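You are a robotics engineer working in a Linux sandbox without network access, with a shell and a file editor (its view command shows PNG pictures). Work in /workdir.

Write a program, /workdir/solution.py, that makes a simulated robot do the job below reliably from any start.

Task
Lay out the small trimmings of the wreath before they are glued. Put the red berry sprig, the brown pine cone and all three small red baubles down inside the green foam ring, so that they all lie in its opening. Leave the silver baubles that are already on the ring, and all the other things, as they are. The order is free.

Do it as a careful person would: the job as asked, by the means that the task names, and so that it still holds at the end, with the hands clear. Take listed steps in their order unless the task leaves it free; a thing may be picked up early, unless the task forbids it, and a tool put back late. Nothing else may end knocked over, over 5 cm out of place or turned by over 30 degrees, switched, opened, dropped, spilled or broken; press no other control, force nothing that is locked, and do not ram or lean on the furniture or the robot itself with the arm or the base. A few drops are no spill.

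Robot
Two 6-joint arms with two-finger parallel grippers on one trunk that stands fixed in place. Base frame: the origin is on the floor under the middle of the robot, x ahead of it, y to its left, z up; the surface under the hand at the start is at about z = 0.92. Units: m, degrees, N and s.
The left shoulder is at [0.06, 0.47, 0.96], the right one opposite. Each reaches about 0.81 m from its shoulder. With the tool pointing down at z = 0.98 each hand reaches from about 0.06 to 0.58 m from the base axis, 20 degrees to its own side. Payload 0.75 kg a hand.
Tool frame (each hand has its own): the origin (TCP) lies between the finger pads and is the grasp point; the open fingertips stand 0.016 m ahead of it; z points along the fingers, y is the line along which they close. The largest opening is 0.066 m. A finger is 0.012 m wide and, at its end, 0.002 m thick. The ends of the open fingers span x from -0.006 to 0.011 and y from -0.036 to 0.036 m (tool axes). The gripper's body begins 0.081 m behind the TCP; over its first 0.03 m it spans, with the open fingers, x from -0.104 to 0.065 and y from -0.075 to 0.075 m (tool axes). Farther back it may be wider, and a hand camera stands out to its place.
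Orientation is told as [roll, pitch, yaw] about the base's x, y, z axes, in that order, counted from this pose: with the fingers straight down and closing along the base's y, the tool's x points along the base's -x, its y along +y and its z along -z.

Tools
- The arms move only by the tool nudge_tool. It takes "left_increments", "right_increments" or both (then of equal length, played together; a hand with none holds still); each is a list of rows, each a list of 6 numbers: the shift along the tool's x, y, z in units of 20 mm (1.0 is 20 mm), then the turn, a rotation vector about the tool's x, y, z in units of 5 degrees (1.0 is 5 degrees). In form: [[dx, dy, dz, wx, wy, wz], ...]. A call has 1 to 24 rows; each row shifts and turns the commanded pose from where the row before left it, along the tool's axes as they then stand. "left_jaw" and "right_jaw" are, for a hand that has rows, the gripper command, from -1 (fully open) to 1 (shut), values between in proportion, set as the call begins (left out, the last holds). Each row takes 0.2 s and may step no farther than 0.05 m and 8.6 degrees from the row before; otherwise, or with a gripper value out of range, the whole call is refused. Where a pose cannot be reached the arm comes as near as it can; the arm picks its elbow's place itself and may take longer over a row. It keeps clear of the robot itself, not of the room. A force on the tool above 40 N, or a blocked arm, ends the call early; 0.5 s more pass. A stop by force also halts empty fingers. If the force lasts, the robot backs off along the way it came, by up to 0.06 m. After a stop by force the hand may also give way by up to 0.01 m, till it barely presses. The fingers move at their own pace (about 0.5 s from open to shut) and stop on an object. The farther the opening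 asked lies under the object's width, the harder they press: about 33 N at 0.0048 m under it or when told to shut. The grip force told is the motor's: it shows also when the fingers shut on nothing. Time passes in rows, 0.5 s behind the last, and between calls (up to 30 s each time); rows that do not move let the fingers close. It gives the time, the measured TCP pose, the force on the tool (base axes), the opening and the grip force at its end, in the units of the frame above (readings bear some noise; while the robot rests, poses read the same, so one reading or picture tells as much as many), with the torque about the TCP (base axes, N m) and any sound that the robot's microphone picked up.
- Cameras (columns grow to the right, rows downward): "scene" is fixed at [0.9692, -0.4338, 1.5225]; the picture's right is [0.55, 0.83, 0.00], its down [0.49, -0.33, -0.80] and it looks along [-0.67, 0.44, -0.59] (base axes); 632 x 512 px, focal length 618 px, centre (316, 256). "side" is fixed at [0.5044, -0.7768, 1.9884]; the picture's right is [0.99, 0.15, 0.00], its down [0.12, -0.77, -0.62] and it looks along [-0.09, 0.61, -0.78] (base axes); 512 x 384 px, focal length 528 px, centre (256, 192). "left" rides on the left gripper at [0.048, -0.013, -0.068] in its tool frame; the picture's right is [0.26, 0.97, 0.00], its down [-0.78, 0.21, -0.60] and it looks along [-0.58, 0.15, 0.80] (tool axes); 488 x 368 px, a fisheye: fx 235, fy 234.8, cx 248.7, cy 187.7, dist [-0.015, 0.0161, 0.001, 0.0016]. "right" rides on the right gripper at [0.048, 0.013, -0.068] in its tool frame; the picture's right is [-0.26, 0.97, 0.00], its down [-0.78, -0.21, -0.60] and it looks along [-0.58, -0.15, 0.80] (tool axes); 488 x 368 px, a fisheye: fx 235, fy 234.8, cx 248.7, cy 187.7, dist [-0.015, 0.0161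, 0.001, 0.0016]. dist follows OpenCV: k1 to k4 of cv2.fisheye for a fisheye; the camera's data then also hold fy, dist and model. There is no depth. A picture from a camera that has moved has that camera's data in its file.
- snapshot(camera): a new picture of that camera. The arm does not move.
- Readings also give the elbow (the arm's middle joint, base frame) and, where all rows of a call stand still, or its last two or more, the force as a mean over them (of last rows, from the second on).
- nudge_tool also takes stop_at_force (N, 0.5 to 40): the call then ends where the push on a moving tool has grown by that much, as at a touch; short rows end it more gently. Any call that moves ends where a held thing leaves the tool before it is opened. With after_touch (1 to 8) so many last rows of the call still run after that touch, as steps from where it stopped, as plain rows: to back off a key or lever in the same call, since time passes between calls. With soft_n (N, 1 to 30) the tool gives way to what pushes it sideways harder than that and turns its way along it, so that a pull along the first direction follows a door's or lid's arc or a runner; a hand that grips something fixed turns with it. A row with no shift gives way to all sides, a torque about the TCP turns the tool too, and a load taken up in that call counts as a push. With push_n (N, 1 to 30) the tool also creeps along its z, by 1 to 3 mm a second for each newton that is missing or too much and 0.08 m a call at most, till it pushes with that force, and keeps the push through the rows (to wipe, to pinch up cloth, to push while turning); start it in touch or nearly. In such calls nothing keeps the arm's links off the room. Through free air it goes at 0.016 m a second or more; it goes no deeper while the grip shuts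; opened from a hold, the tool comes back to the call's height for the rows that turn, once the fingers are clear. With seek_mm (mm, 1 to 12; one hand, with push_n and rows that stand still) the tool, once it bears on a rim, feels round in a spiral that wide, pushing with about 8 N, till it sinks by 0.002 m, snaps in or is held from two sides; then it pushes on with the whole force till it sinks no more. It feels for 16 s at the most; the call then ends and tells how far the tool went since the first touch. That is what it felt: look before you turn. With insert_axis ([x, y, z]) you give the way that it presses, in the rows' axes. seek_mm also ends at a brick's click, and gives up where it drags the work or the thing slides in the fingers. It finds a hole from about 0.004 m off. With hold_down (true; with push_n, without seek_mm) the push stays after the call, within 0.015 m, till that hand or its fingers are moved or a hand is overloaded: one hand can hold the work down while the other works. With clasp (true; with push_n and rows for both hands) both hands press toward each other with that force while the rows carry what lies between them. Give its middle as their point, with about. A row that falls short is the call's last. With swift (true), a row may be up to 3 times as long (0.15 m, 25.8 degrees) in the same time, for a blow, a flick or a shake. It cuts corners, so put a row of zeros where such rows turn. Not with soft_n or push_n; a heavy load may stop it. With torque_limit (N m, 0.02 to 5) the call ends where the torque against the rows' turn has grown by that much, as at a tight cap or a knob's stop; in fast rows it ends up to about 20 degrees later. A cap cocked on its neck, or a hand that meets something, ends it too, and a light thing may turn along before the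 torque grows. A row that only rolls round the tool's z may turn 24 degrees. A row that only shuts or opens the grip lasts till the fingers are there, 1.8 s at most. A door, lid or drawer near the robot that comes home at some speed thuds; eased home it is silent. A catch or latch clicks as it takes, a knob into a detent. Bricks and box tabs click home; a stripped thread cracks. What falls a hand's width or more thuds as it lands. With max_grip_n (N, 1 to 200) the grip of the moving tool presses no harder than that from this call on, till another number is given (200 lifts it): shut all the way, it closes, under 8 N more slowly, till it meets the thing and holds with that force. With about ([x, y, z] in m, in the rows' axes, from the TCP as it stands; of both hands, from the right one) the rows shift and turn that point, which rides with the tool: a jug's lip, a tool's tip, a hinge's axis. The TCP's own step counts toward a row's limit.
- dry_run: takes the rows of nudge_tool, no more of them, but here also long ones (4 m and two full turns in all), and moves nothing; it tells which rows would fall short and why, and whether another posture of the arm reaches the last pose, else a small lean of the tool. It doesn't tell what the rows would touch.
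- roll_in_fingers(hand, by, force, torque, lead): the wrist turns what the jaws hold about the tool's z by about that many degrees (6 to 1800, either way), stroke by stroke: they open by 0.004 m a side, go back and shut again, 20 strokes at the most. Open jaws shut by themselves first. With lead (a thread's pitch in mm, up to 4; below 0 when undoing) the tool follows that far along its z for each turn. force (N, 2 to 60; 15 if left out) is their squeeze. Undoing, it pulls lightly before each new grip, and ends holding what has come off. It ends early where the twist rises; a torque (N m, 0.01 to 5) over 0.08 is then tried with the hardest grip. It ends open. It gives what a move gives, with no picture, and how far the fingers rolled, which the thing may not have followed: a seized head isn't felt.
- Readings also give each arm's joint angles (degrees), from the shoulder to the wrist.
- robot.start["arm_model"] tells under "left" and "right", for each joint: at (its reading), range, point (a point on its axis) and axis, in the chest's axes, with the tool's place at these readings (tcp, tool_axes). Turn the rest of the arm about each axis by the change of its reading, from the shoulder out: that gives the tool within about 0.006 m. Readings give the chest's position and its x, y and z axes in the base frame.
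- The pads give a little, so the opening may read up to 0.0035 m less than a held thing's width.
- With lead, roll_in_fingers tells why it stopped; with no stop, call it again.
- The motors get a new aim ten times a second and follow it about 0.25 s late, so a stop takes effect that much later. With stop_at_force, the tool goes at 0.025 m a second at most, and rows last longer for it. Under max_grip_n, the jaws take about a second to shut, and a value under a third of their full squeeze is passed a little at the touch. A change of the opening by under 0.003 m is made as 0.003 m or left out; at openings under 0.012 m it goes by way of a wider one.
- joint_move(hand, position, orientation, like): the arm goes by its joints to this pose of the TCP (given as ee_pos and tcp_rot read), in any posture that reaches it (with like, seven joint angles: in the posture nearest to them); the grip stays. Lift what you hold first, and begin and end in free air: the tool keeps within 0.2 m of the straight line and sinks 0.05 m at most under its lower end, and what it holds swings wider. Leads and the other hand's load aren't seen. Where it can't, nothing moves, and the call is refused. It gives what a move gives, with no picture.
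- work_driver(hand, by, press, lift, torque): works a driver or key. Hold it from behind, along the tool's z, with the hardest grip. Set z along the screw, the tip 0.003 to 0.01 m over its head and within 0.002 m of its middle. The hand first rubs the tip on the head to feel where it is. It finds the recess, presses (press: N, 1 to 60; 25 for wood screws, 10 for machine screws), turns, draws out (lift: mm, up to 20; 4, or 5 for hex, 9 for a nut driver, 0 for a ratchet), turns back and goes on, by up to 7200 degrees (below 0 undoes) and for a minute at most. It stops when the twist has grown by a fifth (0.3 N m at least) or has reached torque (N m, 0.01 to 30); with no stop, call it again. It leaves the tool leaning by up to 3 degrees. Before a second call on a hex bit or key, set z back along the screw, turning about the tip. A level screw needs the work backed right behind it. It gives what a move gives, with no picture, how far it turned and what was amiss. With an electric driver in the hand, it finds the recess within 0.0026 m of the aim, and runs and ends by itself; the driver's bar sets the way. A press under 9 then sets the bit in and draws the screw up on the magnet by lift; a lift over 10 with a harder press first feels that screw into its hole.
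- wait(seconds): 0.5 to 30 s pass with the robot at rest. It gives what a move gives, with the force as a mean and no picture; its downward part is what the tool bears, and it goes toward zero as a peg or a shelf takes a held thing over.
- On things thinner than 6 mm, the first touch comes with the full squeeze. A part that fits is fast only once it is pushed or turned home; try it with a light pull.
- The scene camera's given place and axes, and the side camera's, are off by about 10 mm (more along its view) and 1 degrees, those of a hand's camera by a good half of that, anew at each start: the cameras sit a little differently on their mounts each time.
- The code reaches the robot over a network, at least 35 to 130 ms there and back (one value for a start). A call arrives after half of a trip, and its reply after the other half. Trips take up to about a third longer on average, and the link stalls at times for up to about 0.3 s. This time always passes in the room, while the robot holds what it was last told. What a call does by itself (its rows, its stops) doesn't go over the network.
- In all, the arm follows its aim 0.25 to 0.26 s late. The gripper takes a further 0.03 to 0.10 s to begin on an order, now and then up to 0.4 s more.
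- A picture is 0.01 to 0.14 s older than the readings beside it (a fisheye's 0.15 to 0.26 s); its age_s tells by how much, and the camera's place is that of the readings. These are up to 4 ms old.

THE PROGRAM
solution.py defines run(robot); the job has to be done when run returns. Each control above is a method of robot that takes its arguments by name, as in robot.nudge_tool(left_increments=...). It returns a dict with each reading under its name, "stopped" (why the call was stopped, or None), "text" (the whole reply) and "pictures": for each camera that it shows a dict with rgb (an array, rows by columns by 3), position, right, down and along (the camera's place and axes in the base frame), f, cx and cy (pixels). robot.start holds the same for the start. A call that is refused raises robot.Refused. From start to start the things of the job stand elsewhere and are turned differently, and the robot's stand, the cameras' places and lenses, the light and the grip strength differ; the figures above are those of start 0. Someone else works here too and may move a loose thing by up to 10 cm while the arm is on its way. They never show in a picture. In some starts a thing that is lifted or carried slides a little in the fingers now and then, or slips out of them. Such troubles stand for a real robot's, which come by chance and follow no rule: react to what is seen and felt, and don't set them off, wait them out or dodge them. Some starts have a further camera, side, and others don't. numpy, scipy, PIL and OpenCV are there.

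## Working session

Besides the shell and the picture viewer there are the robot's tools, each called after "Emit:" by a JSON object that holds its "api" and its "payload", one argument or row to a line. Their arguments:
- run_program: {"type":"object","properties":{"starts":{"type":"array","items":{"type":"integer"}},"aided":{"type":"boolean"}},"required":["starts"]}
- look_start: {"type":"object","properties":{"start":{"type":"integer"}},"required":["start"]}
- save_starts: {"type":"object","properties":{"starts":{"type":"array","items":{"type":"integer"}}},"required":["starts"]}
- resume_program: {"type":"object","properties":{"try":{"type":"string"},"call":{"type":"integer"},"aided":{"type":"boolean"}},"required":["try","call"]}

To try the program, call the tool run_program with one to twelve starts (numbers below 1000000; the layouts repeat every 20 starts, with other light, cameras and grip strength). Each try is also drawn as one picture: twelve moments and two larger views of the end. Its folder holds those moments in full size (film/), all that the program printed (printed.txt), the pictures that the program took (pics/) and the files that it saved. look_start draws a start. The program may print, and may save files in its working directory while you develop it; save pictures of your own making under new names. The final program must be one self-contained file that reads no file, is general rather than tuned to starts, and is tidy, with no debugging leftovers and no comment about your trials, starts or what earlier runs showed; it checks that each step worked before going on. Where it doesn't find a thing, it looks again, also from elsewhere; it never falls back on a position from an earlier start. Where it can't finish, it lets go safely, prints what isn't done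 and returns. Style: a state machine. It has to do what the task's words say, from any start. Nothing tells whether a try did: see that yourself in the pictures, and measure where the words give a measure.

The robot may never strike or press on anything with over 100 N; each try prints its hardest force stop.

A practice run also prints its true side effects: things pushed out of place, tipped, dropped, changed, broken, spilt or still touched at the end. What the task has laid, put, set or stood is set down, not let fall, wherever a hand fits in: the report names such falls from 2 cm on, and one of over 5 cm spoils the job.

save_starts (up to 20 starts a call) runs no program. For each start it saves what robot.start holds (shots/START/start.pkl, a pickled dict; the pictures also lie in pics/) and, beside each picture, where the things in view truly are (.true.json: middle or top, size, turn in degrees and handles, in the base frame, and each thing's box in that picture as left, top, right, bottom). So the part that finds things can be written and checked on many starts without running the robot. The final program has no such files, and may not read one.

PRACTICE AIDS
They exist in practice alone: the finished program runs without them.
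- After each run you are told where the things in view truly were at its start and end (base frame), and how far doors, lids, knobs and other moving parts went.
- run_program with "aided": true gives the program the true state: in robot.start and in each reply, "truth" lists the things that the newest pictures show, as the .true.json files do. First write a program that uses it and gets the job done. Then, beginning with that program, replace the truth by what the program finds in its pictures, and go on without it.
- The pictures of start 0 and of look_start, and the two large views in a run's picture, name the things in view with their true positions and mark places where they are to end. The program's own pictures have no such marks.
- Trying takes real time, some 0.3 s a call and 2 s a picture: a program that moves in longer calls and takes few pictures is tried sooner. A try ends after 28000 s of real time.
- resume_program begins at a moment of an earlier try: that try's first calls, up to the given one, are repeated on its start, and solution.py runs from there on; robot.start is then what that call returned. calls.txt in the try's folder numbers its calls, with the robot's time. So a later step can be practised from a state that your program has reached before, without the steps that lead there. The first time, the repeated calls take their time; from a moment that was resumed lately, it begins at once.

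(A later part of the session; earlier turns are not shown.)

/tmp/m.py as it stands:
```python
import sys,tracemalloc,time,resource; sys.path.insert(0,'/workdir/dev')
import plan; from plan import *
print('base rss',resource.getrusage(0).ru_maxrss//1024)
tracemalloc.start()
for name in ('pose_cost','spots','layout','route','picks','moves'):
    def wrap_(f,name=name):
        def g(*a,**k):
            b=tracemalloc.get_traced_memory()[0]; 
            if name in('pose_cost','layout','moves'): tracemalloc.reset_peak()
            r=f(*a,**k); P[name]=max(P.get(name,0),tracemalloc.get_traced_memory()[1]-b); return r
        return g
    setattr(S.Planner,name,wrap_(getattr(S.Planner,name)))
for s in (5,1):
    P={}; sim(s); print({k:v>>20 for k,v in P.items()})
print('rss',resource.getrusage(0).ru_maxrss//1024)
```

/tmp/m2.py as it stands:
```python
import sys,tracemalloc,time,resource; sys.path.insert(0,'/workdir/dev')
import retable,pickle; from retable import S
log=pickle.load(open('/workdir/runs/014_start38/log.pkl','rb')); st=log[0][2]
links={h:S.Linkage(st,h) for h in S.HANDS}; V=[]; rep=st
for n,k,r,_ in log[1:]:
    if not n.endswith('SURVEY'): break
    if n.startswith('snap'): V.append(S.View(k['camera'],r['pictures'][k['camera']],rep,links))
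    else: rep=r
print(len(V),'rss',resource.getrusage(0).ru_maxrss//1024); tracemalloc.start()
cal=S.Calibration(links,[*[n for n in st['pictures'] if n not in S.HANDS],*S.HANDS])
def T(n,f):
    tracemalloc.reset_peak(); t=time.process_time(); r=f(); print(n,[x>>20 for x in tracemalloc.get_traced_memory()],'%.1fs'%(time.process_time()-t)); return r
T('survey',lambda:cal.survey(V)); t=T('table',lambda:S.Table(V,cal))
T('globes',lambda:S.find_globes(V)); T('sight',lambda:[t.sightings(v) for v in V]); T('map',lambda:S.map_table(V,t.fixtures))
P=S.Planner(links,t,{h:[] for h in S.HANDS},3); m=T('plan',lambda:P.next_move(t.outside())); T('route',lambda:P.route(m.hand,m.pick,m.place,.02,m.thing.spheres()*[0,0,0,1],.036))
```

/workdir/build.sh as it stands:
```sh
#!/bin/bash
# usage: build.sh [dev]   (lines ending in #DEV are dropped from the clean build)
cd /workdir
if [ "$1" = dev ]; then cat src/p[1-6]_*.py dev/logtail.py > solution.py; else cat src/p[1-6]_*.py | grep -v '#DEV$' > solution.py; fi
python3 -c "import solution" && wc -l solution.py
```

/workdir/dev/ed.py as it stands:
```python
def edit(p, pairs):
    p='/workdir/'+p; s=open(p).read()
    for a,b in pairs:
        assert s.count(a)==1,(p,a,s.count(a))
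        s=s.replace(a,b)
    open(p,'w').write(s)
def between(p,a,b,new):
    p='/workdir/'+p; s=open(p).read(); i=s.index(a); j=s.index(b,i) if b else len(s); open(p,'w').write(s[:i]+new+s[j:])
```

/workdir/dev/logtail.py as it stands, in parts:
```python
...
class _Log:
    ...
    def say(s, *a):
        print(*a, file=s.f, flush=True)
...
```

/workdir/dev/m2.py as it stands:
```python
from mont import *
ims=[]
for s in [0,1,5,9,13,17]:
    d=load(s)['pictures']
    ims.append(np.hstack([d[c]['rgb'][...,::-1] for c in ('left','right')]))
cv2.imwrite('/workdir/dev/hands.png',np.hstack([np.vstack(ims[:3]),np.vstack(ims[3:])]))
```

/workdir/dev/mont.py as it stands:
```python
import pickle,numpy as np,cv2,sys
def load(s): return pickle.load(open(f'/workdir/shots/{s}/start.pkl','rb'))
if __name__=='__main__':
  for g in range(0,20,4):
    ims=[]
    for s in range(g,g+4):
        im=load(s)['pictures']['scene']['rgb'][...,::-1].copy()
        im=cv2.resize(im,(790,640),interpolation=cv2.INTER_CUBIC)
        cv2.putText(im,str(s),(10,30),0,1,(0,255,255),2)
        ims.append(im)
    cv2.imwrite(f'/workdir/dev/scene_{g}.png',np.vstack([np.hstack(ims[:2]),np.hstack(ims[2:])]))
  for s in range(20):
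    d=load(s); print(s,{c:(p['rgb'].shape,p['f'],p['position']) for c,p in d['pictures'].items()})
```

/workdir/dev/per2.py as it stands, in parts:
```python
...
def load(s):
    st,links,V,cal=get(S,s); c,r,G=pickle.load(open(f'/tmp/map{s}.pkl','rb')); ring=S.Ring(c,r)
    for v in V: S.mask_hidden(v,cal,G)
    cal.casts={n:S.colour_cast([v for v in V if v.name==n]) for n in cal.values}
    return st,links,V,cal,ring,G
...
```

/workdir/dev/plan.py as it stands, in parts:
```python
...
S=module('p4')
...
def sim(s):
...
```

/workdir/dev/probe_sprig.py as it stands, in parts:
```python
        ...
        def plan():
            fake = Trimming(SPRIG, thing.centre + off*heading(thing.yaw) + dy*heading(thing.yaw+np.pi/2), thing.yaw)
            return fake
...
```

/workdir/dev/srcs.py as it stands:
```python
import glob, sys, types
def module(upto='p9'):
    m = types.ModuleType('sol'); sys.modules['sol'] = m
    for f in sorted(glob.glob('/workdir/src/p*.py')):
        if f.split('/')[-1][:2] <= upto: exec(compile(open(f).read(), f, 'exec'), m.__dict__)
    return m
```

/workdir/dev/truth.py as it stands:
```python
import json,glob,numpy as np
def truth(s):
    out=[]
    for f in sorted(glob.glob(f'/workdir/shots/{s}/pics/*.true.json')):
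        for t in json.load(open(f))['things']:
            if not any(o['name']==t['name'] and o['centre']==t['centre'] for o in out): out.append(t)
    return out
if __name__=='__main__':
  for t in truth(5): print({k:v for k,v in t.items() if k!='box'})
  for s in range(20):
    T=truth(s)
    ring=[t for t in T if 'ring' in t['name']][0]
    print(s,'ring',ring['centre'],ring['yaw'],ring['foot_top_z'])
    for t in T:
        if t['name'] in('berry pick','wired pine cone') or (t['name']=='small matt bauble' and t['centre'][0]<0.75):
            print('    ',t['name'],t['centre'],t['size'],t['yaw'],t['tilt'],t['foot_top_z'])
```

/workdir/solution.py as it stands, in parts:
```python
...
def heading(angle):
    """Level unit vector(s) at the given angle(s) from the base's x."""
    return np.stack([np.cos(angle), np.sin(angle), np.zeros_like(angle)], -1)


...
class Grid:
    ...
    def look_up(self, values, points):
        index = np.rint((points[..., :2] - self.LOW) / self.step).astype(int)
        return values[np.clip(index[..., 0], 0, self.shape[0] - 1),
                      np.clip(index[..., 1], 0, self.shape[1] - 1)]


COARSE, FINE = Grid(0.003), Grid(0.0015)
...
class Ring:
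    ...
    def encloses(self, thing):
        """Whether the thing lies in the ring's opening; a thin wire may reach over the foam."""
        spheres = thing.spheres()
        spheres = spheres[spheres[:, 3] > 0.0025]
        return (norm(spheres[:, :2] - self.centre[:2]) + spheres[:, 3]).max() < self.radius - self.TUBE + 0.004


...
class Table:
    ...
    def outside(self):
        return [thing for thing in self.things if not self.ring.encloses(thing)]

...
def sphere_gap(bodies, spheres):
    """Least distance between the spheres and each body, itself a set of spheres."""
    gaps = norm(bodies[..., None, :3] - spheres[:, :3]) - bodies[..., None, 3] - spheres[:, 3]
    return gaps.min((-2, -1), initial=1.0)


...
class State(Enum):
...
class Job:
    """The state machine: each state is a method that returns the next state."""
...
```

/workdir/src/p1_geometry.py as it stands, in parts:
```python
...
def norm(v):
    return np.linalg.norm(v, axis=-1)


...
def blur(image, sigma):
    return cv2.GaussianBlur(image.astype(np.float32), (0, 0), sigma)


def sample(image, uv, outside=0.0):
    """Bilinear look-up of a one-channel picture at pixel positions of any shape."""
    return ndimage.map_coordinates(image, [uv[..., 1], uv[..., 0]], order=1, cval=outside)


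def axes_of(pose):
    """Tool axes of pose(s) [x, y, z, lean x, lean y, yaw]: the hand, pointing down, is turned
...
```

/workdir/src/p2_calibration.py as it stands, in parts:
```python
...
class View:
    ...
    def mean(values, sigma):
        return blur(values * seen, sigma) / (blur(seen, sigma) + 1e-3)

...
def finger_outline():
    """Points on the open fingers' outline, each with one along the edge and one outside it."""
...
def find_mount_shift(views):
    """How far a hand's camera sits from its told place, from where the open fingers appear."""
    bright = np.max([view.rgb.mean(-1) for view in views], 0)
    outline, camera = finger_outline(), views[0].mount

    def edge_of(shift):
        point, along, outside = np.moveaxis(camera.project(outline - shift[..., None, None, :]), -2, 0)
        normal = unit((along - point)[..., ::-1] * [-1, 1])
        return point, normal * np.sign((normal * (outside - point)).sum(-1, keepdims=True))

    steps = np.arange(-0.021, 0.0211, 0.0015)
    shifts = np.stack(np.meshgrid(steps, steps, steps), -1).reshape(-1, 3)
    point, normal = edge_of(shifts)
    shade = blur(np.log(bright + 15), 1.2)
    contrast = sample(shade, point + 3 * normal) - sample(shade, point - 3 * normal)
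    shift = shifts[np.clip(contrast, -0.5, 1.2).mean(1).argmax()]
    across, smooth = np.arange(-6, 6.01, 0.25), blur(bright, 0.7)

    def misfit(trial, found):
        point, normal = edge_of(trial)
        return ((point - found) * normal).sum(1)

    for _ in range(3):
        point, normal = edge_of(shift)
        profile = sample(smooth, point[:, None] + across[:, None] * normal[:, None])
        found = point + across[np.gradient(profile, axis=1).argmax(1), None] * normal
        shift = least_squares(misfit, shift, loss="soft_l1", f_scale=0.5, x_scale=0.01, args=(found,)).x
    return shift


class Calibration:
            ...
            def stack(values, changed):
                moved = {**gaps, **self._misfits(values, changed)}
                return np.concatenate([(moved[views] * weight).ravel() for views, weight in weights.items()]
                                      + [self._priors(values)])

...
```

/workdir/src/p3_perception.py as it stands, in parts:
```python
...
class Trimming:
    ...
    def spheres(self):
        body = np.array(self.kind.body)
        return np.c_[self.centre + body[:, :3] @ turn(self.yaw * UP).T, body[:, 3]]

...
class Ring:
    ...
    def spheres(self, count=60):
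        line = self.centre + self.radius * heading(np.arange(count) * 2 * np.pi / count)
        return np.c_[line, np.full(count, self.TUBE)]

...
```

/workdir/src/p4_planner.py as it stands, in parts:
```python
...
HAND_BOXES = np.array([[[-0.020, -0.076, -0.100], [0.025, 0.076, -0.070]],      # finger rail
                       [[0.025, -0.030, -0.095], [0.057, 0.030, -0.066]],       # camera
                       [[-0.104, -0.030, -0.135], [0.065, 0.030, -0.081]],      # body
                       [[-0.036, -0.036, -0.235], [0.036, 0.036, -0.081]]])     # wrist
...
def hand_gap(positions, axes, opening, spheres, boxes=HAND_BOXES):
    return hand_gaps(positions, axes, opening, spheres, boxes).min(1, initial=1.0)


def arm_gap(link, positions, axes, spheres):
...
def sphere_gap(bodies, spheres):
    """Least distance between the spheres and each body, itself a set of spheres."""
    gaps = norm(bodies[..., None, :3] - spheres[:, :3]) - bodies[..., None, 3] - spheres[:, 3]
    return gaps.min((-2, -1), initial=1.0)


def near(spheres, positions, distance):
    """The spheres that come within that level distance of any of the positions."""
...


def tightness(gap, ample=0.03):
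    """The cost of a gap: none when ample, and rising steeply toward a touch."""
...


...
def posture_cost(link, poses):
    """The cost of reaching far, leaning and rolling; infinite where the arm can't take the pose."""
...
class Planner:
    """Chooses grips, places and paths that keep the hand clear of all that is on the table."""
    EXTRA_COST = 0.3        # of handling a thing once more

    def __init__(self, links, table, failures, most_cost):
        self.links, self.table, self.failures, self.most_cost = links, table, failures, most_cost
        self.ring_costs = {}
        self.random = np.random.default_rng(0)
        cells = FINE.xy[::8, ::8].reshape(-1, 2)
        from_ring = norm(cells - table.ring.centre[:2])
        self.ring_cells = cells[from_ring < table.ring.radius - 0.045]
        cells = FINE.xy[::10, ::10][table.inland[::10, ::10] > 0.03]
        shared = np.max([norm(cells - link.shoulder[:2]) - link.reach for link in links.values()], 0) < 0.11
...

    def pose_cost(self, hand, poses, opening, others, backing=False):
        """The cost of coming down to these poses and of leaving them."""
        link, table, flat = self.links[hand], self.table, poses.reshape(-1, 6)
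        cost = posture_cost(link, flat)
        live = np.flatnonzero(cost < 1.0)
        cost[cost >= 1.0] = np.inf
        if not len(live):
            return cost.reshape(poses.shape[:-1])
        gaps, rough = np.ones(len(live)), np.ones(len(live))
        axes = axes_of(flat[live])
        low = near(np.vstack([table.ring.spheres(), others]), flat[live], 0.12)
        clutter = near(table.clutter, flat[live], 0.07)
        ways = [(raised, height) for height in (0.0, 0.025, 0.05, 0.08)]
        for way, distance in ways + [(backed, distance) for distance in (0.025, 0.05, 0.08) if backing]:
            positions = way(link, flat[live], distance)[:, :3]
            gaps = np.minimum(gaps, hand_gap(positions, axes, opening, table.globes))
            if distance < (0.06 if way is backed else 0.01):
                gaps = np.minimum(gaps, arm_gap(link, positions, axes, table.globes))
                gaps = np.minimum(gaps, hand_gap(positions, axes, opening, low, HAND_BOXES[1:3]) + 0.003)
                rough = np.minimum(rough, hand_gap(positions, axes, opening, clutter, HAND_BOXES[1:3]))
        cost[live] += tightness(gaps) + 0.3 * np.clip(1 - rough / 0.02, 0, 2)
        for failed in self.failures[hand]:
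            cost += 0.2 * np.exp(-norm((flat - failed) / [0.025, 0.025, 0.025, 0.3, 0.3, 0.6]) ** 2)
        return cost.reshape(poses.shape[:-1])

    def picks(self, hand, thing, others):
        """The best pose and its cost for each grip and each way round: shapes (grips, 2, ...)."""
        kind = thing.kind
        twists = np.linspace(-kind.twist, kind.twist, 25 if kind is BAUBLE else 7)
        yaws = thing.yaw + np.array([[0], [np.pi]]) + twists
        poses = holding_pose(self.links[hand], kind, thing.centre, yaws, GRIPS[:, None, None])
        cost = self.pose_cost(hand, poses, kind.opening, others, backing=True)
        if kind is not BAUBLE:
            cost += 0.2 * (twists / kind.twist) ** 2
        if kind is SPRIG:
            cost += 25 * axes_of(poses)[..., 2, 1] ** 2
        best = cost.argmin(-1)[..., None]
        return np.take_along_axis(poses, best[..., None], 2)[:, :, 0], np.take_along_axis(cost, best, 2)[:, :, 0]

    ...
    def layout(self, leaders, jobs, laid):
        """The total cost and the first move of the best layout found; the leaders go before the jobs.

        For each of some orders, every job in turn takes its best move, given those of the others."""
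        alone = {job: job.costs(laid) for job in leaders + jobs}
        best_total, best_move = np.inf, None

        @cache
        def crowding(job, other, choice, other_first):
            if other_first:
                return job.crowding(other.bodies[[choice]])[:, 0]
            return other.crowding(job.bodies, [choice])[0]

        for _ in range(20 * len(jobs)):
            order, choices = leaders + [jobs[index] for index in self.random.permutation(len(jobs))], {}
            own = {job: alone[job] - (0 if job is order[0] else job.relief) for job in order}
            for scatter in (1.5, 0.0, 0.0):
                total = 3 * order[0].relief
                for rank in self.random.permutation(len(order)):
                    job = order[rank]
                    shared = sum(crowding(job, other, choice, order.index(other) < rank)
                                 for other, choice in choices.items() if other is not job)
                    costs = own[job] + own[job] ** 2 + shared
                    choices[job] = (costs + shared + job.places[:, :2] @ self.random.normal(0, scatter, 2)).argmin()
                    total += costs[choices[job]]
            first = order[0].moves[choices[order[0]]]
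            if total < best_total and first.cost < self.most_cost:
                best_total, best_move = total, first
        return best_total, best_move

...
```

```bash
cd /workdir && cat > /tmp/e.py <<'E'
import sys; sys.path.insert(0,'/workdir/dev')
from ed import *
between('src/p4_planner.py','    def pose_cost(self','    def picks(self','''    def pose_cost(self, hand, poses, opening, others, backing=False):
        """The cost of coming down to these poses and of leaving them."""
        flat = poses.reshape(-1, 6)
        return np.concatenate([self._batch_cost(hand, flat[first:first + self.BATCH], opening, others, backing)
                               for first in range(0, len(flat), self.BATCH)]).reshape(poses.shape[:-1])

    def _batch_cost(self, hand, poses, opening, others, backing):
        link, table = self.links[hand], self.table
        cost = posture_cost(link, poses)
        possible = cost < 1.0
        cost[~possible] = np.inf
        if not possible.any():
            return cost
        poses = poses[possible]
        axes, gaps, rough = axes_of(poses), np.ones(len(poses)), np.ones(len(poses))
        low = near(np.vstack([table.ring.spheres(), others]), poses, 0.12)
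        clutter = near(table.clutter, poses, 0.07)
        ways = [(raised, height) for height in (0.0, 0.025, 0.05, 0.08)]
        for way, distance in ways + [(backed, distance) for distance in (0.025, 0.05, 0.08) if backing]:
            positions = way(link, poses, distance)[:, :3]
            gaps = np.minimum(gaps, hand_gap(positions, axes, opening, table.globes))
            if distance < (0.06 if way is backed else 0.01):
                gaps = np.minimum(gaps, arm_gap(link, positions, axes, table.globes))
                gaps = np.minimum(gaps, hand_gap(positions, axes, opening, low, HAND_BOXES[1:3]) + 0.003)
                rough = np.minimum(rough, hand_gap(positions, axes, opening, clutter, HAND_BOXES[1:3]))
        cost[possible] += tightness(gaps) + 0.3 * np.clip(1 - rough / 0.02, 0, 2)
        for failed in self.failures[hand]:
            cost[possible] += 0.2 * np.exp(-norm((poses - failed) / [0.025, 0.025, 0.025, 0.3, 0.3, 0.6]) ** 2)
        return cost

''')
edit('src/p4_planner.py',[("""    EXTRA_COST = 0.3        # of handling a thing once more
""","""    EXTRA_COST = 0.3        # of handling a thing once more
    BATCH = 4000            # poses that are checked at once
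""")])
edit('src/p2_calibration.py',[
("""    steps = np.arange(-0.021, 0.0211, 0.0015)
    shifts = np.stack(np.meshgrid(steps, steps, steps), -1).reshape(-1, 3)
    point, normal = edge_of(shifts)
    shade = blur(np.log(bright + 15), 1.2)
    contrast = sample(shade, point + 3 * normal) - sample(shade, point - 3 * normal)
    shift = shifts[np.clip(contrast, -0.5, 1.2).mean(1).argmax()]
    across, smooth = np.arange(-6, 6.01, 0.25), blur(bright, 0.7)

    def misfit(trial, found):
        point, normal = edge_of(trial)
        return ((point - found) * normal).sum(1)

""","""    def contrast(trials):
        point, normal = edge_of(trials)
        return np.clip(sample(shade, point + 3 * normal) - sample(shade, point - 3 * normal), -0.5, 1.2).mean(1)

    def misfit(trial, found):
        point, normal = edge_of(trial)
        return ((point - found) * normal).sum(1)

    steps, across = np.arange(-0.021, 0.0211, 0.0015), np.arange(-6, 6.01, 0.25)
    layers = np.stack(np.meshgrid(steps, steps, steps), -1).reshape(len(steps), -1, 3)
    shift = layers.reshape(-1, 3)[np.argmax([contrast(layer) for layer in layers])]
"""),
("""    outline, camera = finger_outline(), views[0].mount
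""","""    shade, smooth = blur(np.log(bright + 15), 1.2), blur(bright, 0.7)
    outline, camera = finger_outline(), views[0].mount
"""),
])
E
python3 /tmp/e.py; cd dev; python3 /tmp/m.py | cut -c1-200; python3 /tmp/m2.py; python3 - <<'E'
import sys,resource; sys.path.insert(0,'/workdir/dev')
from plan import *
for s in (5,7,13): sim(s)
print('rss',resource.getrusage(0).ru_maxrss//1024)
E
```

```text
base rss 107
5 21s Rr(-3,-26) t11/180 c0.02 [34/86/53 s50 > 75/53/59 s36] | Lr | Lr | Rp(-10,-23) t11/15 c0.09 [28/99/99 s99 > 48/50/99 s99] | Lp | Lr | Lb
{'pose_cost': 10, 'picks': 2, 'spots': 21, 'moves': 7, 'layout': 6}
1 7s Rr | Rr | Rp | Lr | Lb
{'pose_cost': 7, 'picks': 2, 'spots': 19, 'moves': 7, 'layout': 6}
rss 1495
10 rss 171
survey [0, 56] 14.3s
table [4, 99] 27.6s
globes [4, 82] 15.6s
sight [4, 69] 8.8s
map [5, 103] 3.3s
plan [86, 241] 6.7s
route [86, 88] 0.1s
5 16s Rr(-3,-26) t11/180 c0.02 [34/86/53 s50 > 75/53/59 s36] | Lr | Lr | Rp(-10,-23) t11/15 c0.09 [28/99/99 s99 > 48/50/99 s99] | Lp | Lr | Lb
7 6s Rp(7,-3) t44/-15 c1.25 [72/29/48 s40 > 14/6/99 s17] | Rr(-14,-21) t0/0 c0.24 [31/50/99 s99 > 28/44/99 s99] | Lr(-1,0) t44/0 c0.49 [20/35/99 s13 > 24/26/42 s99] | Rr(4,-9) t26/30 c0.84 [68/87/99 s37 > 12/10/18 s14] | Lr | Lb
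13 17s Rp(6,-2) t44/-15 c1.19 [30/59/27 s99 > 9/15/99 s17] | Lr | Rr(-12,-24) t11/0 c0.02 [69/96/99 s38 > 51/76/99 s99] | Lr(3,8) t32/0 c0.32 [22/34/99 s28 > 19/23/23 s99] | Lr | Lb
rss 1491
```

```bash
cd /workdir/dev && cat > /tmp/m3.py <<'E'
import sys,resource,functools; sys.path.insert(0,'/workdir/dev')
import plan; from plan import *
R=lambda:resource.getrusage(0).ru_maxrss//1024
def wrap_(f,name):
    def g(*a,**k):
        b=R(); r=f(*a,**k)
        if R()-b>30: print(name,b,R())
        return r
    return g
for name in ('pose_cost','spots','layout','route','picks','moves','relayed_moves','options','__init__'): setattr(S.Planner,name,wrap_(getattr(S.Planner,name),name))
for name in ('sphere_gap','holding_pose','hand_gaps','near'): setattr(S,name,wrap_(getattr(S,name),name))
plan.table=wrap_(plan.table,'table'); plan.load=wrap_(plan.load,'load')
sim(5)
E
python3 /tmp/m3.py | cut -c1-100
```

```text
table 107 140
holding_pose 140 190
sphere_gap 190 289
spots 140 289
options 140 299
sphere_gap 299 1480
relayed_moves 299 1480
options 299 1480
5 16s Rr(-3,-26) t11/180 c0.02 [34/86/53 s50 > 75/53/59 s36] | Lr | Lr | Rp(-10,-23) t11/15 c0.09 [2
```

```bash
cd /workdir && cat > /tmp/e.py <<'E'
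import sys; sys.path.insert(0,'/workdir/dev')
from ed import *
edit('src/p4_planner.py',[("""    gaps = norm(bodies[..., None, :3] - spheres[:, :3]) - bodies[..., None, 3] - spheres[:, 3]
    return gaps.min((-2, -1), initial=1.0)
""","""    (x, y, z), gaps = np.moveaxis(bodies[..., :3], -1, 0).copy(), np.ones(bodies.shape[:-1])
    for a, b, c, radius in spheres:
        gaps = np.minimum(gaps, np.sqrt((x - a) ** 2 + (y - b) ** 2 + (z - c) ** 2) - radius)
    return (gaps - bodies[..., 3]).min(-1, initial=1.0)
""")])
E
python3 /tmp/e.py; cd dev; python3 /tmp/m3.py | cut -c1-200; python3 /tmp/m2.py; cd ..; ./build.sh; awk 'length>120{print FILENAME":"FNR": "length}' solution.py; awk 'length>110' solution.py | wc -l; python3 -m pyflakes solution.py 2>&1 | head
```

```text
table 107 139
holding_pose 139 190
spots 139 190
options 139 208
options 236 269
5 11s Rr(-3,-26) t11/180 c0.02 [34/86/53 s50 > 75/53/59 s36] | Lr | Lr | Rp(-10,-23) t11/15 c0.09 [28/99/99 s99 > 48/50/99 s99] | Lp | Lr | Lb
10 rss 171
survey [0, 56] 14.1s
table [4, 99] 29.3s
globes [4, 82] 12.6s
sight [4, 69] 7.7s
map [5, 103] 4.3s
plan [86, 123] 6.0s
route [86, 87] 0.1s
1678 solution.py
solution.py:1271: 123
33
python3.13: No module named pyflakes
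```

```bash
cd /workdir && cat > dev/probe_moved.py <<'E'

_survey = Job.survey
def _shifted_survey(self):
    state = _survey(self)
    if state is State.CHOOSE and self.surveys <= 3:
        t = self.table; rnd = np.random.default_rng(int(abs(t.ring.centre[0]) * 1e6) + self.surveys)
        for thing in t.outside():
            for _ in range(200):
                c = thing.centre + rnd.uniform(.015, .1) * heading(np.float64(rnd.uniform(0, 6.28)))
                ghost = replace(thing, centre=c, yaw=thing.yaw + rnd.uniform(-.6, .6))
                if FINE.look_up(t.inland, c) > .03 and sphere_gap(ghost.spheres(), np.vstack([t.fixtures, t.clutter, t.spheres(without=[thing])])) > .025 and not t.ring.encloses(ghost):
                    self.rig.robot.say('      shift', thing.kind.name, np.round((c - thing.centre)[:2] * 1000), thing.centre[:2].round(3))
                    thing.centre, thing.yaw = c, ghost.yaw; break
    return state
Job.survey = _shifted_survey
E
cat src/p[1-6]_*.py dev/logtail.py dev/probe_moved.py > solution.py; python3 -c "import solution"
```

```text
(no output)
```

Emit:
{"api": "run_program", "payload": {
  "starts": [21,22,20,34,25],
  "aided": true
}}

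```text
start 21: the program ran to its end; ended at 427 s after 174 calls; force stops 0; side effects: none; picture: runs/015_start21/film.png
truly, at the start (base frame, m): berry pick middle [0.396, 0.236, 0.932], turned -172.0 degrees; foam wreath ring middle [0.447, -0.042, 0.936], turned 90.0 degrees; wired pine cone middle [0.333, -0.361, 0.942], turned 62.0 degrees; small matt bauble middle [0.32, -0.26, 0.941], turned 90.0 degrees; small matt bauble middle [0.35, 0.16, 0.941], turned 90.0 degrees; small matt bauble middle [0.456, -0.391, 0.941], turned 70.0 degrees; large matt bauble middle [0.358, -0.121, 0.982], turned -6.0 degrees; large matt bauble middle [0.391, -0.501, 0.978], turned 90.0 degrees; hooked medium shiny bauble middle [0.594, -0.166, 0.958], turned -168.0 degrees; medium matt bauble middle [0.5, -0.502, 0.97], turned 74.0 degrees; hot glue stick middle [0.529, 0.224, 0.923], turned -92.0 degrees; large matt bauble middle [0.546, 0.077, 0.995], turned 51.0 degrees
truly, at the end (base frame, m): berry pick middle [0.394, 0.024, 0.932], turned 46.0 degrees; foam wreath ring middle [0.447, -0.042, 0.936], turned 90.0 degrees; wired pine cone middle [0.515, -0.087, 0.942], turned 50.0 degrees; small matt bauble middle [0.495, -0.026, 0.941], turned 127.0 degrees; small matt bauble middle [0.424, -0.034, 0.941], turned 48.0 degrees; small matt bauble middle [0.462, 0.034, 0.941], turned 162.0 degrees; large matt bauble middle [0.391, -0.501, 0.978], turned 90.0 degrees; large shiny bauble middle [0.391, -0.61, 0.978], turned -155.0 degrees; medium matt bauble middle [0.5, -0.502, 0.97], turned 74.0 degrees; large matt bauble middle [0.358, -0.121, 0.982], turned -6.0 degrees; divided bauble box middle [0.445, -0.61, 0.945], turned 90.0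 degrees; medium shiny gold bauble middle [0.5, -0.61, 0.97], turned -172.0 degrees; large glitter bauble middle [0.391, -0.718, 0.978], turned -41.0 degrees; hot glue stick middle [0.529, 0.224, 0.923], turned -92.0 degrees
truly, parts that move: bauble hook turns from -118 (shut) to 118 (open) degrees: 118 at the start, 118 to 118 on the way, 118 at the end; bauble hook turns from -118 (shut) to 118 (open) degrees: 118 at the start, 118 to 118 on the way, 118 at the end; bauble hook turns from -118 (shut) to 118 (open) degrees: 118 at the start, 118 to 118 on the way, 118 at the end; bauble hook turns from -118 (shut) to 118 (open) degrees: 118 at the start, 118 to 118 on the way, 118 at the end
Done: all five trimmings lie inside the ring.

start 22: the program ran to its end; ended at 1505 s after 679 calls; force stops 0; side effects: none; picture: runs/015_start22/film.png
truly, at the start (base frame, m): berry pick middle [0.426, 0.216, 0.932], turned 5.0 degrees; foam wreath ring middle [0.497, -0.042, 0.936], turned 90.0 degrees; wired pine cone middle [0.452, -0.321, 0.942], turned 121.0 degrees; small matt bauble middle [0.37, -0.26, 0.941], turned 90.0 degrees; small matt bauble middle [0.4, 0.16, 0.941], turned 90.0 degrees; small matt bauble middle [0.625, -0.283, 0.941], turned -156.0 degrees; large matt bauble middle [0.408, -0.121, 0.982], turned -6.0 degrees; large matt bauble middle [0.596, 0.077, 0.995], turned 51.0 degrees; bauble hook middle [0.453, -0.501, 1.025], turned to 118.0 degrees (shut -118.0, open 118.0); large matt bauble middle [0.441, -0.501, 0.978], turned 90.0 degrees; hooked medium shiny bauble middle [0.644, -0.166, 0.958], turned -168.0 degrees; hot glue stick middle [0.592, 0.182, 0.923], turned -85.0 degrees; hot glue stick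 middle [0.579, 0.224, 0.923], turned -92.0 degrees; hot glue stick middle [0.616, 0.168, 0.923], turned -84.0 degrees; medium matt bauble middle [0.55, -0.502, 0.97], turned 74.0 degrees
truly, at the end (base frame, m): berry pick middle [0.417, 0.006, 0.932], turned -121.0 degrees; foam wreath ring middle [0.497, -0.042, 0.936], turned 90.0 degrees; wired pine cone middle [0.562, -0.047, 0.941], turned -118.0 degrees; small matt bauble middle [0.445, -0.038, 0.94], turned 9.0 degrees; small matt bauble middle [0.496, 0.037, 0.941], turned -150.0 degrees; small matt bauble middle [0.518, -0.136, 0.941], turned -80.0 degrees; bauble hook middle [0.453, -0.501, 1.025], turned to 118.0 degrees (shut -118.0, open 118.0); large matt bauble middle [0.441, -0.501, 0.978], turned 90.0 degrees; large shiny bauble middle [0.441, -0.61, 0.978], turned -155.0 degrees; large matt bauble middle [0.408, -0.121, 0.982], turned -6.0 degrees; medium matt bauble middle [0.55, -0.502, 0.97], turned 74.0 degrees; divided bauble box middle [0.495, -0.61, 0.945], turned 90.0 degrees; large glitter bauble middle [0.441, -0.718, 0.978], turned -41.0 degrees
truly, parts that move: bauble hook turns from -118 (shut) to 118 (open) degrees: 118 at the start, 65.2 to 118 on the way, 118 at the end; bauble hook turns from -118 (shut) to 118 (open) degrees: 118 at the start, 118 to 118 on the way, 118 at the end; bauble hook turns from -118 (shut) to 118 (open) degrees: 118 at the start, 118 to 118 on the way, 118 at the end; bauble hook turns from -118 (shut) to 118 (open) degrees: 65.2 at the start, 65.2 to 65.2 on the way, 65.2 at the end
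Done: all five trimmings lie inside the ring.

start 20: the program ran to its end; ended at 560 s after 235 calls; force stops 0; side effects: none; picture: runs/015_start20/film.png
truly, at the start (base frame, m): berry pick middle [0.444, 0.296, 0.932], turned 141.0 degrees; foam wreath ring middle [0.497, 0.008, 0.936], turned 90.0 degrees; wired pine cone middle [0.46, -0.301, 0.942], turned 130.0 degrees; small matt bauble middle [0.37, -0.21, 0.941], turned 90.0 degrees; small matt bauble middle [0.4, 0.21, 0.941], turned 90.0 degrees; small matt bauble middle [0.535, -0.285, 0.941], turned 8.0 degrees; large matt bauble middle [0.408, -0.071, 0.982], turned -6.0 degrees; large matt bauble middle [0.596, 0.127, 0.995], turned 51.0 degrees; large matt bauble middle [0.441, -0.451, 0.978], turned 90.0 degrees; hot glue stick middle [0.592, 0.232, 0.923], turned -85.0 degrees; hot glue stick middle [0.579, 0.274, 0.923], turned -92.0 degrees; hooked medium shiny bauble middle [0.644, -0.116, 0.958], turned -168.0 degrees; hot glue stick middle [0.616, 0.218, 0.923], turned -84.0 degrees
truly, at the end (base frame, m): berry pick middle [0.478, 0.075, 0.932], turned 164.0 degrees; foam wreath ring middle [0.497, 0.008, 0.936], turned 90.0 degrees; wired pine cone middle [0.557, -0.065, 0.941], turned -132.0 degrees; small matt bauble middle [0.384, -0.004, 0.935], turned -66.0 degrees; small matt bauble middle [0.445, 0.008, 0.935], turned 66.0 degrees; small matt bauble middle [0.572, 0.009, 0.941], turned 94.0 degrees; large matt bauble middle [0.441, -0.451, 0.978], turned 90.0 degrees; large shiny bauble middle [0.441, -0.56, 0.978], turned -155.0 degrees; medium matt bauble middle [0.55, -0.452, 0.97], turned 74.0 degrees; divided bauble box middle [0.495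, -0.56, 0.945], turned 90.0 degrees; large glitter bauble middle [0.441, -0.668, 0.978], turned -41.0 degrees; medium shiny gold bauble middle [0.55, -0.56, 0.97], turned -172.0 degrees; large matt bauble middle [0.408, -0.071, 0.982], turned -6.0 degrees
truly, parts that move: bauble hook turns from -118 (shut) to 118 (open) degrees: 118 at the start, 118 to 118 on the way, 118 at the end; bauble hook turns from -118 (shut) to 118 (open) degrees: 118 at the start, 118 to 118 on the way, 118 at the end; bauble hook turns from -118 (shut) to 118 (open) degrees: 118 at the start, 65.2 to 118 on the way, 118 at the end
Done: all five trimmings lie inside the ring.

start 34: the program ran to its end; ended at 443 s after 189 calls; force stops 0; side effects: none; picture: runs/015_start34/film.png
truly, at the start (base frame, m): berry pick middle [0.491, 0.226, 0.932], turned 90.0 degrees; foam wreath ring middle [0.547, -0.042, 0.936], turned 90.0 degrees; wired pine cone middle [0.632, -0.296, 0.942], turned -155.0 degrees; small matt bauble middle [0.42, -0.26, 0.941], turned 90.0 degrees; small matt bauble middle [0.45, 0.16, 0.941], turned 90.0 degrees; small matt bauble middle [0.582, -0.387, 0.941], turned -103.0 degrees; large matt bauble middle [0.458, -0.121, 0.982], turned -6.0 degrees; large matt bauble middle [0.646, 0.077, 0.995], turned 51.0 degrees; large matt bauble middle [0.491, -0.501, 0.978], turned 90.0 degrees; hooked medium shiny bauble middle [0.694, -0.166, 0.958], turned -168.0 degrees; hot glue stick middle [0.642, 0.182, 0.923], turned -85.0 degrees; hot glue stick middle [0.629, 0.224, 0.923], turned -92.0 degrees
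truly, at the end (base frame, m): berry pick middle [0.559, 0.029, 0.932], turned 150.0 degrees; foam wreath ring middle [0.547, -0.042, 0.936], turned 90.0 degrees; wired pine cone middle [0.478, 0.017, 0.942], turned -136.0 degrees; small matt bauble middle [0.616, -0.096, 0.941], turned 103.0 degrees; small matt bauble middle [0.534, -0.028, 0.941], turned 73.0 degrees; small matt bauble middle [0.575, -0.142, 0.941], turned 21.0 degrees; large matt bauble middle [0.491, -0.501, 0.978], turned 90.0 degrees; large shiny bauble middle [0.491, -0.61, 0.978], turned -155.0 degrees; large matt bauble middle [0.458, -0.121, 0.982], turned -6.0 degrees; medium matt bauble middle [0.6, -0.502, 0.97], turned 74.0 degrees
truly, parts that move: bauble hook turns from -118 (shut) to 118 (open) degrees: 118 at the start, 118 to 118 on the way, 118 at the end; bauble hook turns from -118 (shut) to 118 (open) degrees: 118 at the start, 118 to 118 on the way, 118 at the end; bauble hook turns from -118 (shut) to 118 (open) degrees: 118 at the start, 82.1 to 118 on the way, 118 at the end
Done: all five trimmings lie inside the ring.

start 25: the program ran to its end; ended at 805 s after 305 calls; force stops 0; side effects: none; picture: runs/015_start25/film.png
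truly, at the start (base frame, m): berry pick middle [0.387, 0.441, 0.932], turned -179.0 degrees; foam wreath ring middle [0.447, 0.158, 0.936], turned 90.0 degrees; wired pine cone middle [0.342, -0.182, 0.942], turned 134.0 degrees; small matt bauble middle [0.32, -0.06, 0.941], turned 90.0 degrees; small matt bauble middle [0.377, 0.376, 0.941], turned -125.0 degrees; small matt bauble middle [0.471, -0.198, 0.941], turned -171.0 degrees; large matt bauble middle [0.358, 0.079, 0.982], turned -6.0 degrees; large glitter bauble middle [0.391, -0.518, 0.978], turned -41.0 degrees; large shiny bauble middle [0.391, -0.41, 0.978], turned -155.0 degrees; large matt bauble middle [0.391, -0.301, 0.978], turned 90.0 degrees; divided bauble box middle [0.445, -0.41, 0.945], turned 90.0 degrees; medium glitter bauble middle [0.5, -0.519, 0.97], turned -57.0 degrees; medium shiny gold bauble middle [0.5, -0.41, 0.97], turned -172.0 degrees; large matt bauble middle [0.546, 0.277, 0.995], turned 51.0 degrees; medium matt bauble middle [0.5, -0.302, 0.97], turned 74.0 degrees; hot glue stick middle [0.598, -0.478, 0.923], turned 4.0 degrees
truly, at the end (base frame, m): berry pick middle [0.494, 0.184, 0.932], turned -164.0 degrees; foam wreath ring middle [0.447, 0.158, 0.936], turned 90.0 degrees; wired pine cone middle [0.476, 0.067, 0.94], turned -109.0 degrees; small matt bauble middle [0.376, 0.171, 0.936], turned -63.0 degrees; small matt bauble middle [0.447, 0.243, 0.941], turned 145.0 degrees; small matt bauble middle [0.396, 0.23, 0.939], turned 97.0 degrees; large shiny bauble middle [0.391, -0.41, 0.978], turned -155.0 degrees; large matt bauble middle [0.391, -0.301, 0.978], turned 90.0 degrees; large glitter bauble middle [0.391, -0.518, 0.978], turned -41.0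 degrees; divided bauble box middle [0.445, -0.41, 0.945], turned 90.0 degrees; medium shiny gold bauble middle [0.5, -0.41, 0.97], turned -172.0 degrees; medium matt bauble middle [0.5, -0.302, 0.97], turned 74.0 degrees; medium glitter bauble middle [0.5, -0.519, 0.97], turned -57.0 degrees; large matt bauble middle [0.546, 0.277, 0.995], turned 51.0 degrees; hot glue stick middle [0.529, 0.424, 0.923], turned -92.0 degrees; large matt bauble middle [0.358, 0.079, 0.982], turned -6.0 degrees
truly, parts that move: bauble hook turns from -118 (shut) to 118 (open) degrees: 65.2 at the start, 65.2 to 118 on the way, 118 at the end; bauble hook turns from -118 (shut) to 118 (open) degrees: 118 at the start, 118 to 118 on the way, 118 at the end; bauble hook turns from -118 (shut) to 118 (open) degrees: 118 at the start, 118 to 118 on the way, 118 at the end; bauble hook turns from -118 (shut) to 118 (open) degrees: 118 at the start, 118 to 118 on the way, 118 at the end; bauble hook turns from -118 (shut) to 118 (open) degrees: 82.1 at the start, 82.1 to 82.1 on the way, 82.1 at the end; bauble hook turns from -118 (shut) to 118 (open) degrees: 65.2 at the start, 65.2 to 65.2 on the way, 65.2 at the end
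Done: all five trimmings lie inside the ring.
```

```bash
cd /workdir; sed -i 's/^        elif w\[0\]==.not.:/        elif w[0]=="shift": out.append("sh")\n&/' dev/sm.py; python3 dev/sm.py 015_start{21,22,20,34,25}
```

```text
start21 SUR@0 rrrpb sh sh sh sh sh | Rr 50,-32>51,-2 t26/0 c0.08 seen(-40,-75,0) | Rr 34,-24>52,-7 t19/0 c0.04 seen(-21,-23,0) | Rr 46,-39>46,4 t32/0 c0.13 w32 h53 | Rr 32,-26>50,-2 t26/0 c0.08 w33 h61 | Rp 33,-37>51,-10 t11/15 c0.08 w39 h61 | Lr 40,17>39,4 t0/0 c0.03 seen(-45,-12,0) | Lr 35,16>43,-4 t26/-15 c0.13 w33 h53 | Lb 40,24>39,2 t11/0 c0.08 w25 h69 SUR@353 rrrpb
start22 SUR@0 fold rrrpb sh sh sh sh sh | Rp 49,-28>57,-5 t32/0 c0.22 seen(-23,-50,-24) | Rr 66,-33>52,5 t44/0 c0.30 NOTSEEN REC@106 SUR@113 rrrpb sh sh sh sh | Rp 48,-32>57,-5 t32/0 c0.18 seen(-17,-5,-4) w38 h61 fold | Rr 37,-24>52,5 t44/0 c0.30 seen(6,-16,0) w32 h93 | Lb 46,25>46,1 t19/0 c0.09 seen(-37,-39,69) | Rr 63,-33>52,-13 t26/0 c0.30 seen(-2,46,0) | Rr 63,-28>52,-13 t26/0 c0.30 w33 h53 fold | Lr 40,16>41,-0 t11/30 c0.52 | Rp 56,-4>57,-4 t32/0 c0.51 w38 fold h52 open(-1.2,-0.9,-3.8) fold | Rr 52,-13>52,-13 t26/0 c0.62 w31 h84 fold | Lr 52,4>41,-4 t32/15 c0.41 w33 h37 open(-0.0,-0.3,-5.1) | Lr 41,-3>44,-4 t26/-15 c0.37 w33(-2.6,0.5,-3.5) h37 | Rp 57,-4>57,-4 t32/0 c0.48 w37 h52 fold placedT(-13,2,-2)n5 | Lr 44,-4>45,-4 t26/-15 c0.21 w33 h37 | Rp 56,-3>57,-4 t32/0 c0.48 w37 fold h60 fold | Lr 45,-3>45,-4 t32/0 c0.19 w33 h37 | Rr 52,-14>52,-13 t26/0 c0.64 w33 h37 | Lr 45,-4>45,-4 t32/0 c0.20 w33 h37 | Rr 52,-13>52,-13 t26/0 c0.62 w32 h37 fold | Rp 57,-4>57,-4 t32/0 c0.50 w37 fold h68 fold | Rp 57,-3>57,-4 t32/0 c0.48 w35 fold h68 fold | Lr 45,-4>45,-4 t32/0 c0.20 w33 h37 | Rr 52,-13>52,-13 t26/0 c0.63 w32 h37 fold | Rr 52,-13>52,-13 t26/0 c0.61 w31 h37 | Rp 57,-4>57,-4 t32/0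 c0.50 w36 fold h52 fold | Lr 45,-3>45,-4 t32/0 c0.19 w33 h37 | Lr 40,16>50,4 t26/30 c1.02 w33 h53 | Lb 42,22>43,1 t19/0 c0.32 w25 h77 open(0.5,0.2,-4.4) fold SUR@1432 rrrpb
start20 SUR@0 fold rrrpb sh sh sh sh sh | Lr 45,22>52,6 t26/0 c0.16 seen(-38,-10,0) | Lb 46,29>49,7 t19/0 c0.05 w24 h61 | Lr 41,21>45,1 t26/0 c0.11 w32 h52 placedT(-36,16,0)n5 | Lr 41,3>45,1 t26/0 c0.25 w35 h37 placedT(-19,22,0)n5 | Lr 43,3>45,1 t26/0 c0.15 w32 h37 | Rr 57,-27>58,1 t44/0 c0.40 seen(-33,-16,0) | Rr 54,-29>58,1 t44/0 c0.41 w32(4.8,0.1,6.0) h53 fold | Rp 40,-31>56,-6 t26/-15 c0.86 seen(93,1,-30) | Rp 49,-31>57,-6 t26/15 c0.66 w37 h61 fold | Rr 38,-21>40,4 t26/-15 c0.76 w32 h133 fold placedT(-10,-37,0)n5 SUR@485 rrrpb
start34 SUR@0 fold rrrpb sh sh sh sh | Rr 50,-35>62,-5 t44/0 c0.55 seen(78,-45,0) | Rr 51,-27>62,-5 t44/0 c0.60 seen(-97,3,0) | Rr 42,-26>62,-10 t32/0 c0.37 w32(2.1,3.6,1.5) h53 fold | Lr 45,16>53,-4 t44/0 c0.21 w31 h53 | Lb 50,24>56,2 t32/0 c0.27 seen(-7,-27,-22) | Lb 49,22>56,2 t32/0 c0.27 w24 h61 | Rp 60,-30>49,1 t26/15 c0.65 seen(41,7,-2) | Rp 64,-30>49,2 t26/0 c0.45 w37 h101 fold | Rr 58,-39>57,-14 t26/15 c0.70 w33 h53 SUR@369 rrrpb
start25 SUR@0 rrrpb sh sh sh sh sh | Lp 29,-16>39,18 t32/15 c0.34 NOTSEEN REC@89 SUR@96 rrrpb sh sh sh sh sh | Lr 34,-4>37,17 t26/15 c0.21 seen(-23,-21,0) SUR@185 rrrpb sh sh sh sh sh | Rr 45,-21>32,-3 t11/180 c0.10 seen(15,11,0) w33 h53 placedT(-1,7,0)n5 | Lb 48,44>46,10 t26/0 c0.09 seen(-84,-1,-15) | Lr 36,39>51,8 t11/0 c0.10 seen(17,-12,0) | Lr 31,-2>40,23 t0/0 c0.34 w33 h53 placedT(-2,0,0)n4 SUR@390 rrrpb | Rp 35,-19>42,-12 t11/180 c0.06 w38 h37 | Lr 38,37>45,24 t19/180 c0.12 w32 h53 | Lb 40,44>50,18 t19/0 c0.09 w24 h69 | Lr 31,-6>38,17 t19/-15 c0.14 w33 h109 | Lp 42,-12>47,8 t38/0 c0.32 w39 fold h68 fold SUR@733 rrrpb
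```

```bash
cd /workdir && grep -B17 "placed True \[-36\|placed True \[-10. -37" runs/015_start20/debug.txt | cut -c1-110; cat > /tmp/a.py <<'E'
import pickle,numpy as np
log=pickle.load(open('runs/015_start20/log.pkl','rb'))
prev=None
for i,(n,k,r,_) in enumerate(log):
    if n.endswith('RELEASE') and n.startswith('snap'):
        print(i,[(t['centre'],t.get('tilt')) for t in r['truth'] if t['name']=='small matt bauble'])
E
python3 /tmp/a.py
```

```text
      try    err   0.8   2.0   2.3 lag  -1  -2  -8 lead -1.1 F  8 z   7 s 99 w 54.4 0N 
      try    err  -1.1  -1.1  -2.0 lag   0  -1  -6 lead -0.9 F  6 z   5 s 99 w 54.4 0N 
      try    err  -0.3  -0.9   0.5 lag   1   0  -6 lead -0.9 F  6 z   6 s 99 w 54.4 0N 
      try    err   0.1  -0.8  -0.4 lag   1   1  -6 lead -0.7 F  6 z   6 s 99 w 54.4 0N 
      shut   err   0.9  -1.9  -0.9 lag  -0   2  -5 lead -0.7 F  9 z   7 s 99 w 32.2 10N 
176 LIFT
      lift   err  -4.0   2.0   4.2 lag   3   0  10 lead  0.9 F  9 z  -9 s 99 w 32.2 10N 
178 CARRY
      path z [36. 44. 52. 52. 52. 46. 37. 45. 45. 37. 37.] len 0.21
      carry  err   2.3   2.2   2.0 lag  -2  -2  -3 lead -0.5 F 11 z  -1 s 25 w 32.2 10N 
183 SET_DOWN
      try    err  -0.6  -0.8   3.9 lag  -1  -1  -7 lead -0.7 F  6 z   5 s 25 w 32.2 10N 
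      try    err  -1.0  -0.6   0.1 lag   0  -1  -7 lead -0.9 F 14 z  -1 s 26 w 32.2 10N 
      try    err   0.0  -1.3   1.5 lag   0   1  -8 lead -0.5 F 11 z   6 s 26 w 32.2 10N 
      try    err   0.3  -0.7  -0.8 lag   0   1   5 lead  0.9 F  8 z   1 s 27 w 32.2 10N 
190 RELEASE
      open   err   0.3  -0.1  -0.4 lag   0   0   5 lead  1.0 F 19 z  -5 s 26 w 46.2 0N 
      placed True [-36.  16.] 0 5
--
      try    err  -0.6   0.3   0.9 lag  -0  -0  -6 lead -0.8 F  6 z   6 s 99 w 53.6 0N 
      try    err  -0.1   0.2   0.9 lag  -0  -0  -7 lead -0.9 F  6 z   6 s 99 w 53.6 0N 
      try    err   0.2   0.5  -1.3 lag  -0  -1  -5 lead -0.7 F  8 z   8 s 99 w 53.6 0N 
      shut   err  -0.3   0.5  -2.4 lag   0  -1  -4 lead -0.6 F  6 z   6 s 99 w 32.9 10N 
449 LIFT
      lift   err  -1.7  -3.1   2.9 lag   1   2  11 lead  1.1 F 11 z -10 s 99 w 32.9 10N 
451 CARRY
      path z [ 36.  44.  52.  52.  52.  64.  80. 106. 133. 133. 125.] len 0.43
      carry  err  -0.4  -2.6   3.1 lag   1   3  -4 lead -0.9 F 20 z  -6 s 18 w 32.9 9N 
461 SET_DOWN
      try    err  -0.2   1.5   1.0 lag   2  -1  -4 lead -0.1 F 18 z   0 s 16 w 32.9 9N 
      try    err   0.3   1.8   2.8 lag   2  -3  -7 lead  0.1 F  5 z   5 s 16 w 32.9 10N 
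      try    err   0.7   0.9   0.8 lag   1  -3  -1 lead  0.9 F 31 z  11 s 16 w 32.9 10N 
469 RELEASE
      open   err   0.1   0.7   1.6 lag   2  -3  -2 lead  0.8 F 18 z  -5 s 17 w 47.0 0N 
      fold   err  -0.4   2.0  -0.5 lag  -1  -5  16 lead  1.5 F 26 z   8 s 17 w 65.9 0N 
      fold   err  -1.7  -2.1   9.2 lag   2  -0  -8 lead -0.6 F  8 z   7 s 28 w 65.9 0N 
      placed True [-10. -37.] 0 5
55 [([0.37, -0.21, 0.941], 0), ([0.4, 0.21, 0.941], 0), ([0.535, -0.285, 0.941], 0)]
78 [([0.37, -0.21, 0.941], 0), ([0.404, 0.029, 0.935], 132), ([0.535, -0.285, 0.941], 0)]
102 [([0.37, -0.21, 0.941], 0), ([0.424, 0.031, 0.935], 132), ([0.535, -0.285, 0.941], 0)]
125 [([0.37, -0.21, 0.941], 0), ([0.445, 0.008, 0.935], 132), ([0.535, -0.285, 0.941], 0)]
155 [([0.37, -0.21, 0.941], 0), ([0.445, 0.008, 0.935], 132), ([0.572, 0.009, 0.941], 13), ([0.794, -0.037, 0.937], 114), ([0.805, 0.04, 0.937], 113)]
187 [([0.37, -0.21, 0.941], 0), ([0.445, 0.008, 0.935], 132), ([0.572, 0.009, 0.941], 13), ([0.794, -0.037, 0.937], 114)]
212 [([0.384, -0.004, 0.935], 132), ([0.445, 0.008, 0.935], 132), ([0.572, 0.009, 0.941], 13)]
```

```bash
cd /workdir && cat > /tmp/e.py <<'E'
import sys; sys.path.insert(0,'/workdir/dev')
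from ed import *
edit('src/p4_planner.py',[("""            order, choices = leaders + [jobs[index] for index in self.random.permutation(len(jobs))], {}
            own = {job: alone[job] - (0 if job is order[0] else job.relief) for job in order}
            for scatter in (1.5, 0.0, 0.0):
                total = 3 * order[0].relief
""","""            earliest, *later = (jobs[index] for index in self.random.permutation(len(jobs)))
            order, choices = [*leaders, earliest, *later], {}
            own = {job: alone[job] - (job.relief if job in later else 0) for job in order}
            for scatter in (1.5, 0.0, 0.0):
                total = 3 * earliest.relief
""")])
E
python3 /tmp/e.py; cat dev/retable.py
```

```text
import pickle,sys,numpy as np,cv2
from srcs import module
S=module('p4')
def surveys(run):
    L=pickle.load(open(f'/workdir/runs/{run}/log.pkl','rb')); st=L[0][2]; last=st
    links={h:S.Linkage(st,h) for h in S.HANDS}; out=[]; V=[]; other=[]
    for name,k,r,cmd in L[1:]:
        if 'left_ee_pos' in r: last=r
        if name.startswith('snapshot'):
            c=k['camera']; v=S.View(c,r['pictures'][c],last,links); v.time=last['time_s']; v.truth=r.get('truth'); v.tag=name.split(':')[1]
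            if name.endswith('SURVEY'):
                V.append(v)
                if sum(x.on_hand for x in V)==8: out.append(V); V=[]
            else: other.append(v)
    cal=S.Calibration(links,list(dict.fromkeys(v.name for v in out[0])))
    try: cal.values=pickle.load(open(f'/tmp/cal_{run}.pkl','rb'))
    except Exception: cal.survey(out[0]); pickle.dump(cal.values,open(f'/tmp/cal_{run}.pkl','wb'))
    for V in out: cal.place(V)
    cal.place(other)
    return links,cal,out,other
def ortho(v):
    u,w=np.moveaxis(v.camera.project(S.FINE.points(S.TABLE_Z)).astype(np.float32),-1,0)
    return cv2.remap(v.rgb,u,w,cv2.INTER_LINEAR).astype(np.uint8)
if __name__=='__main__':
    links,cal,SV,other=surveys(sys.argv[1]); ims=[]
    for i in map(int,sys.argv[2:]):
        t=S.Table(SV[i],cal); P=S.Planner(links,t,{h:[] for h in S.HANDS},3.0); im=ortho(SV[i][0])
        cv2.drawContours(im,cv2.findContours(t.top,0,1)[0],-1,(0,255,255),1)
        for c in P.relay_cells: cv2.circle(im,tuple(int(x) for x in((c-S.FINE.LOW)/S.FINE.step)[::-1]),2,(0,0,255),-1)
        ims.append(im[:400,100:800])
    cv2.imwrite('a.png',np.vstack(ims)[...,::-1])
```

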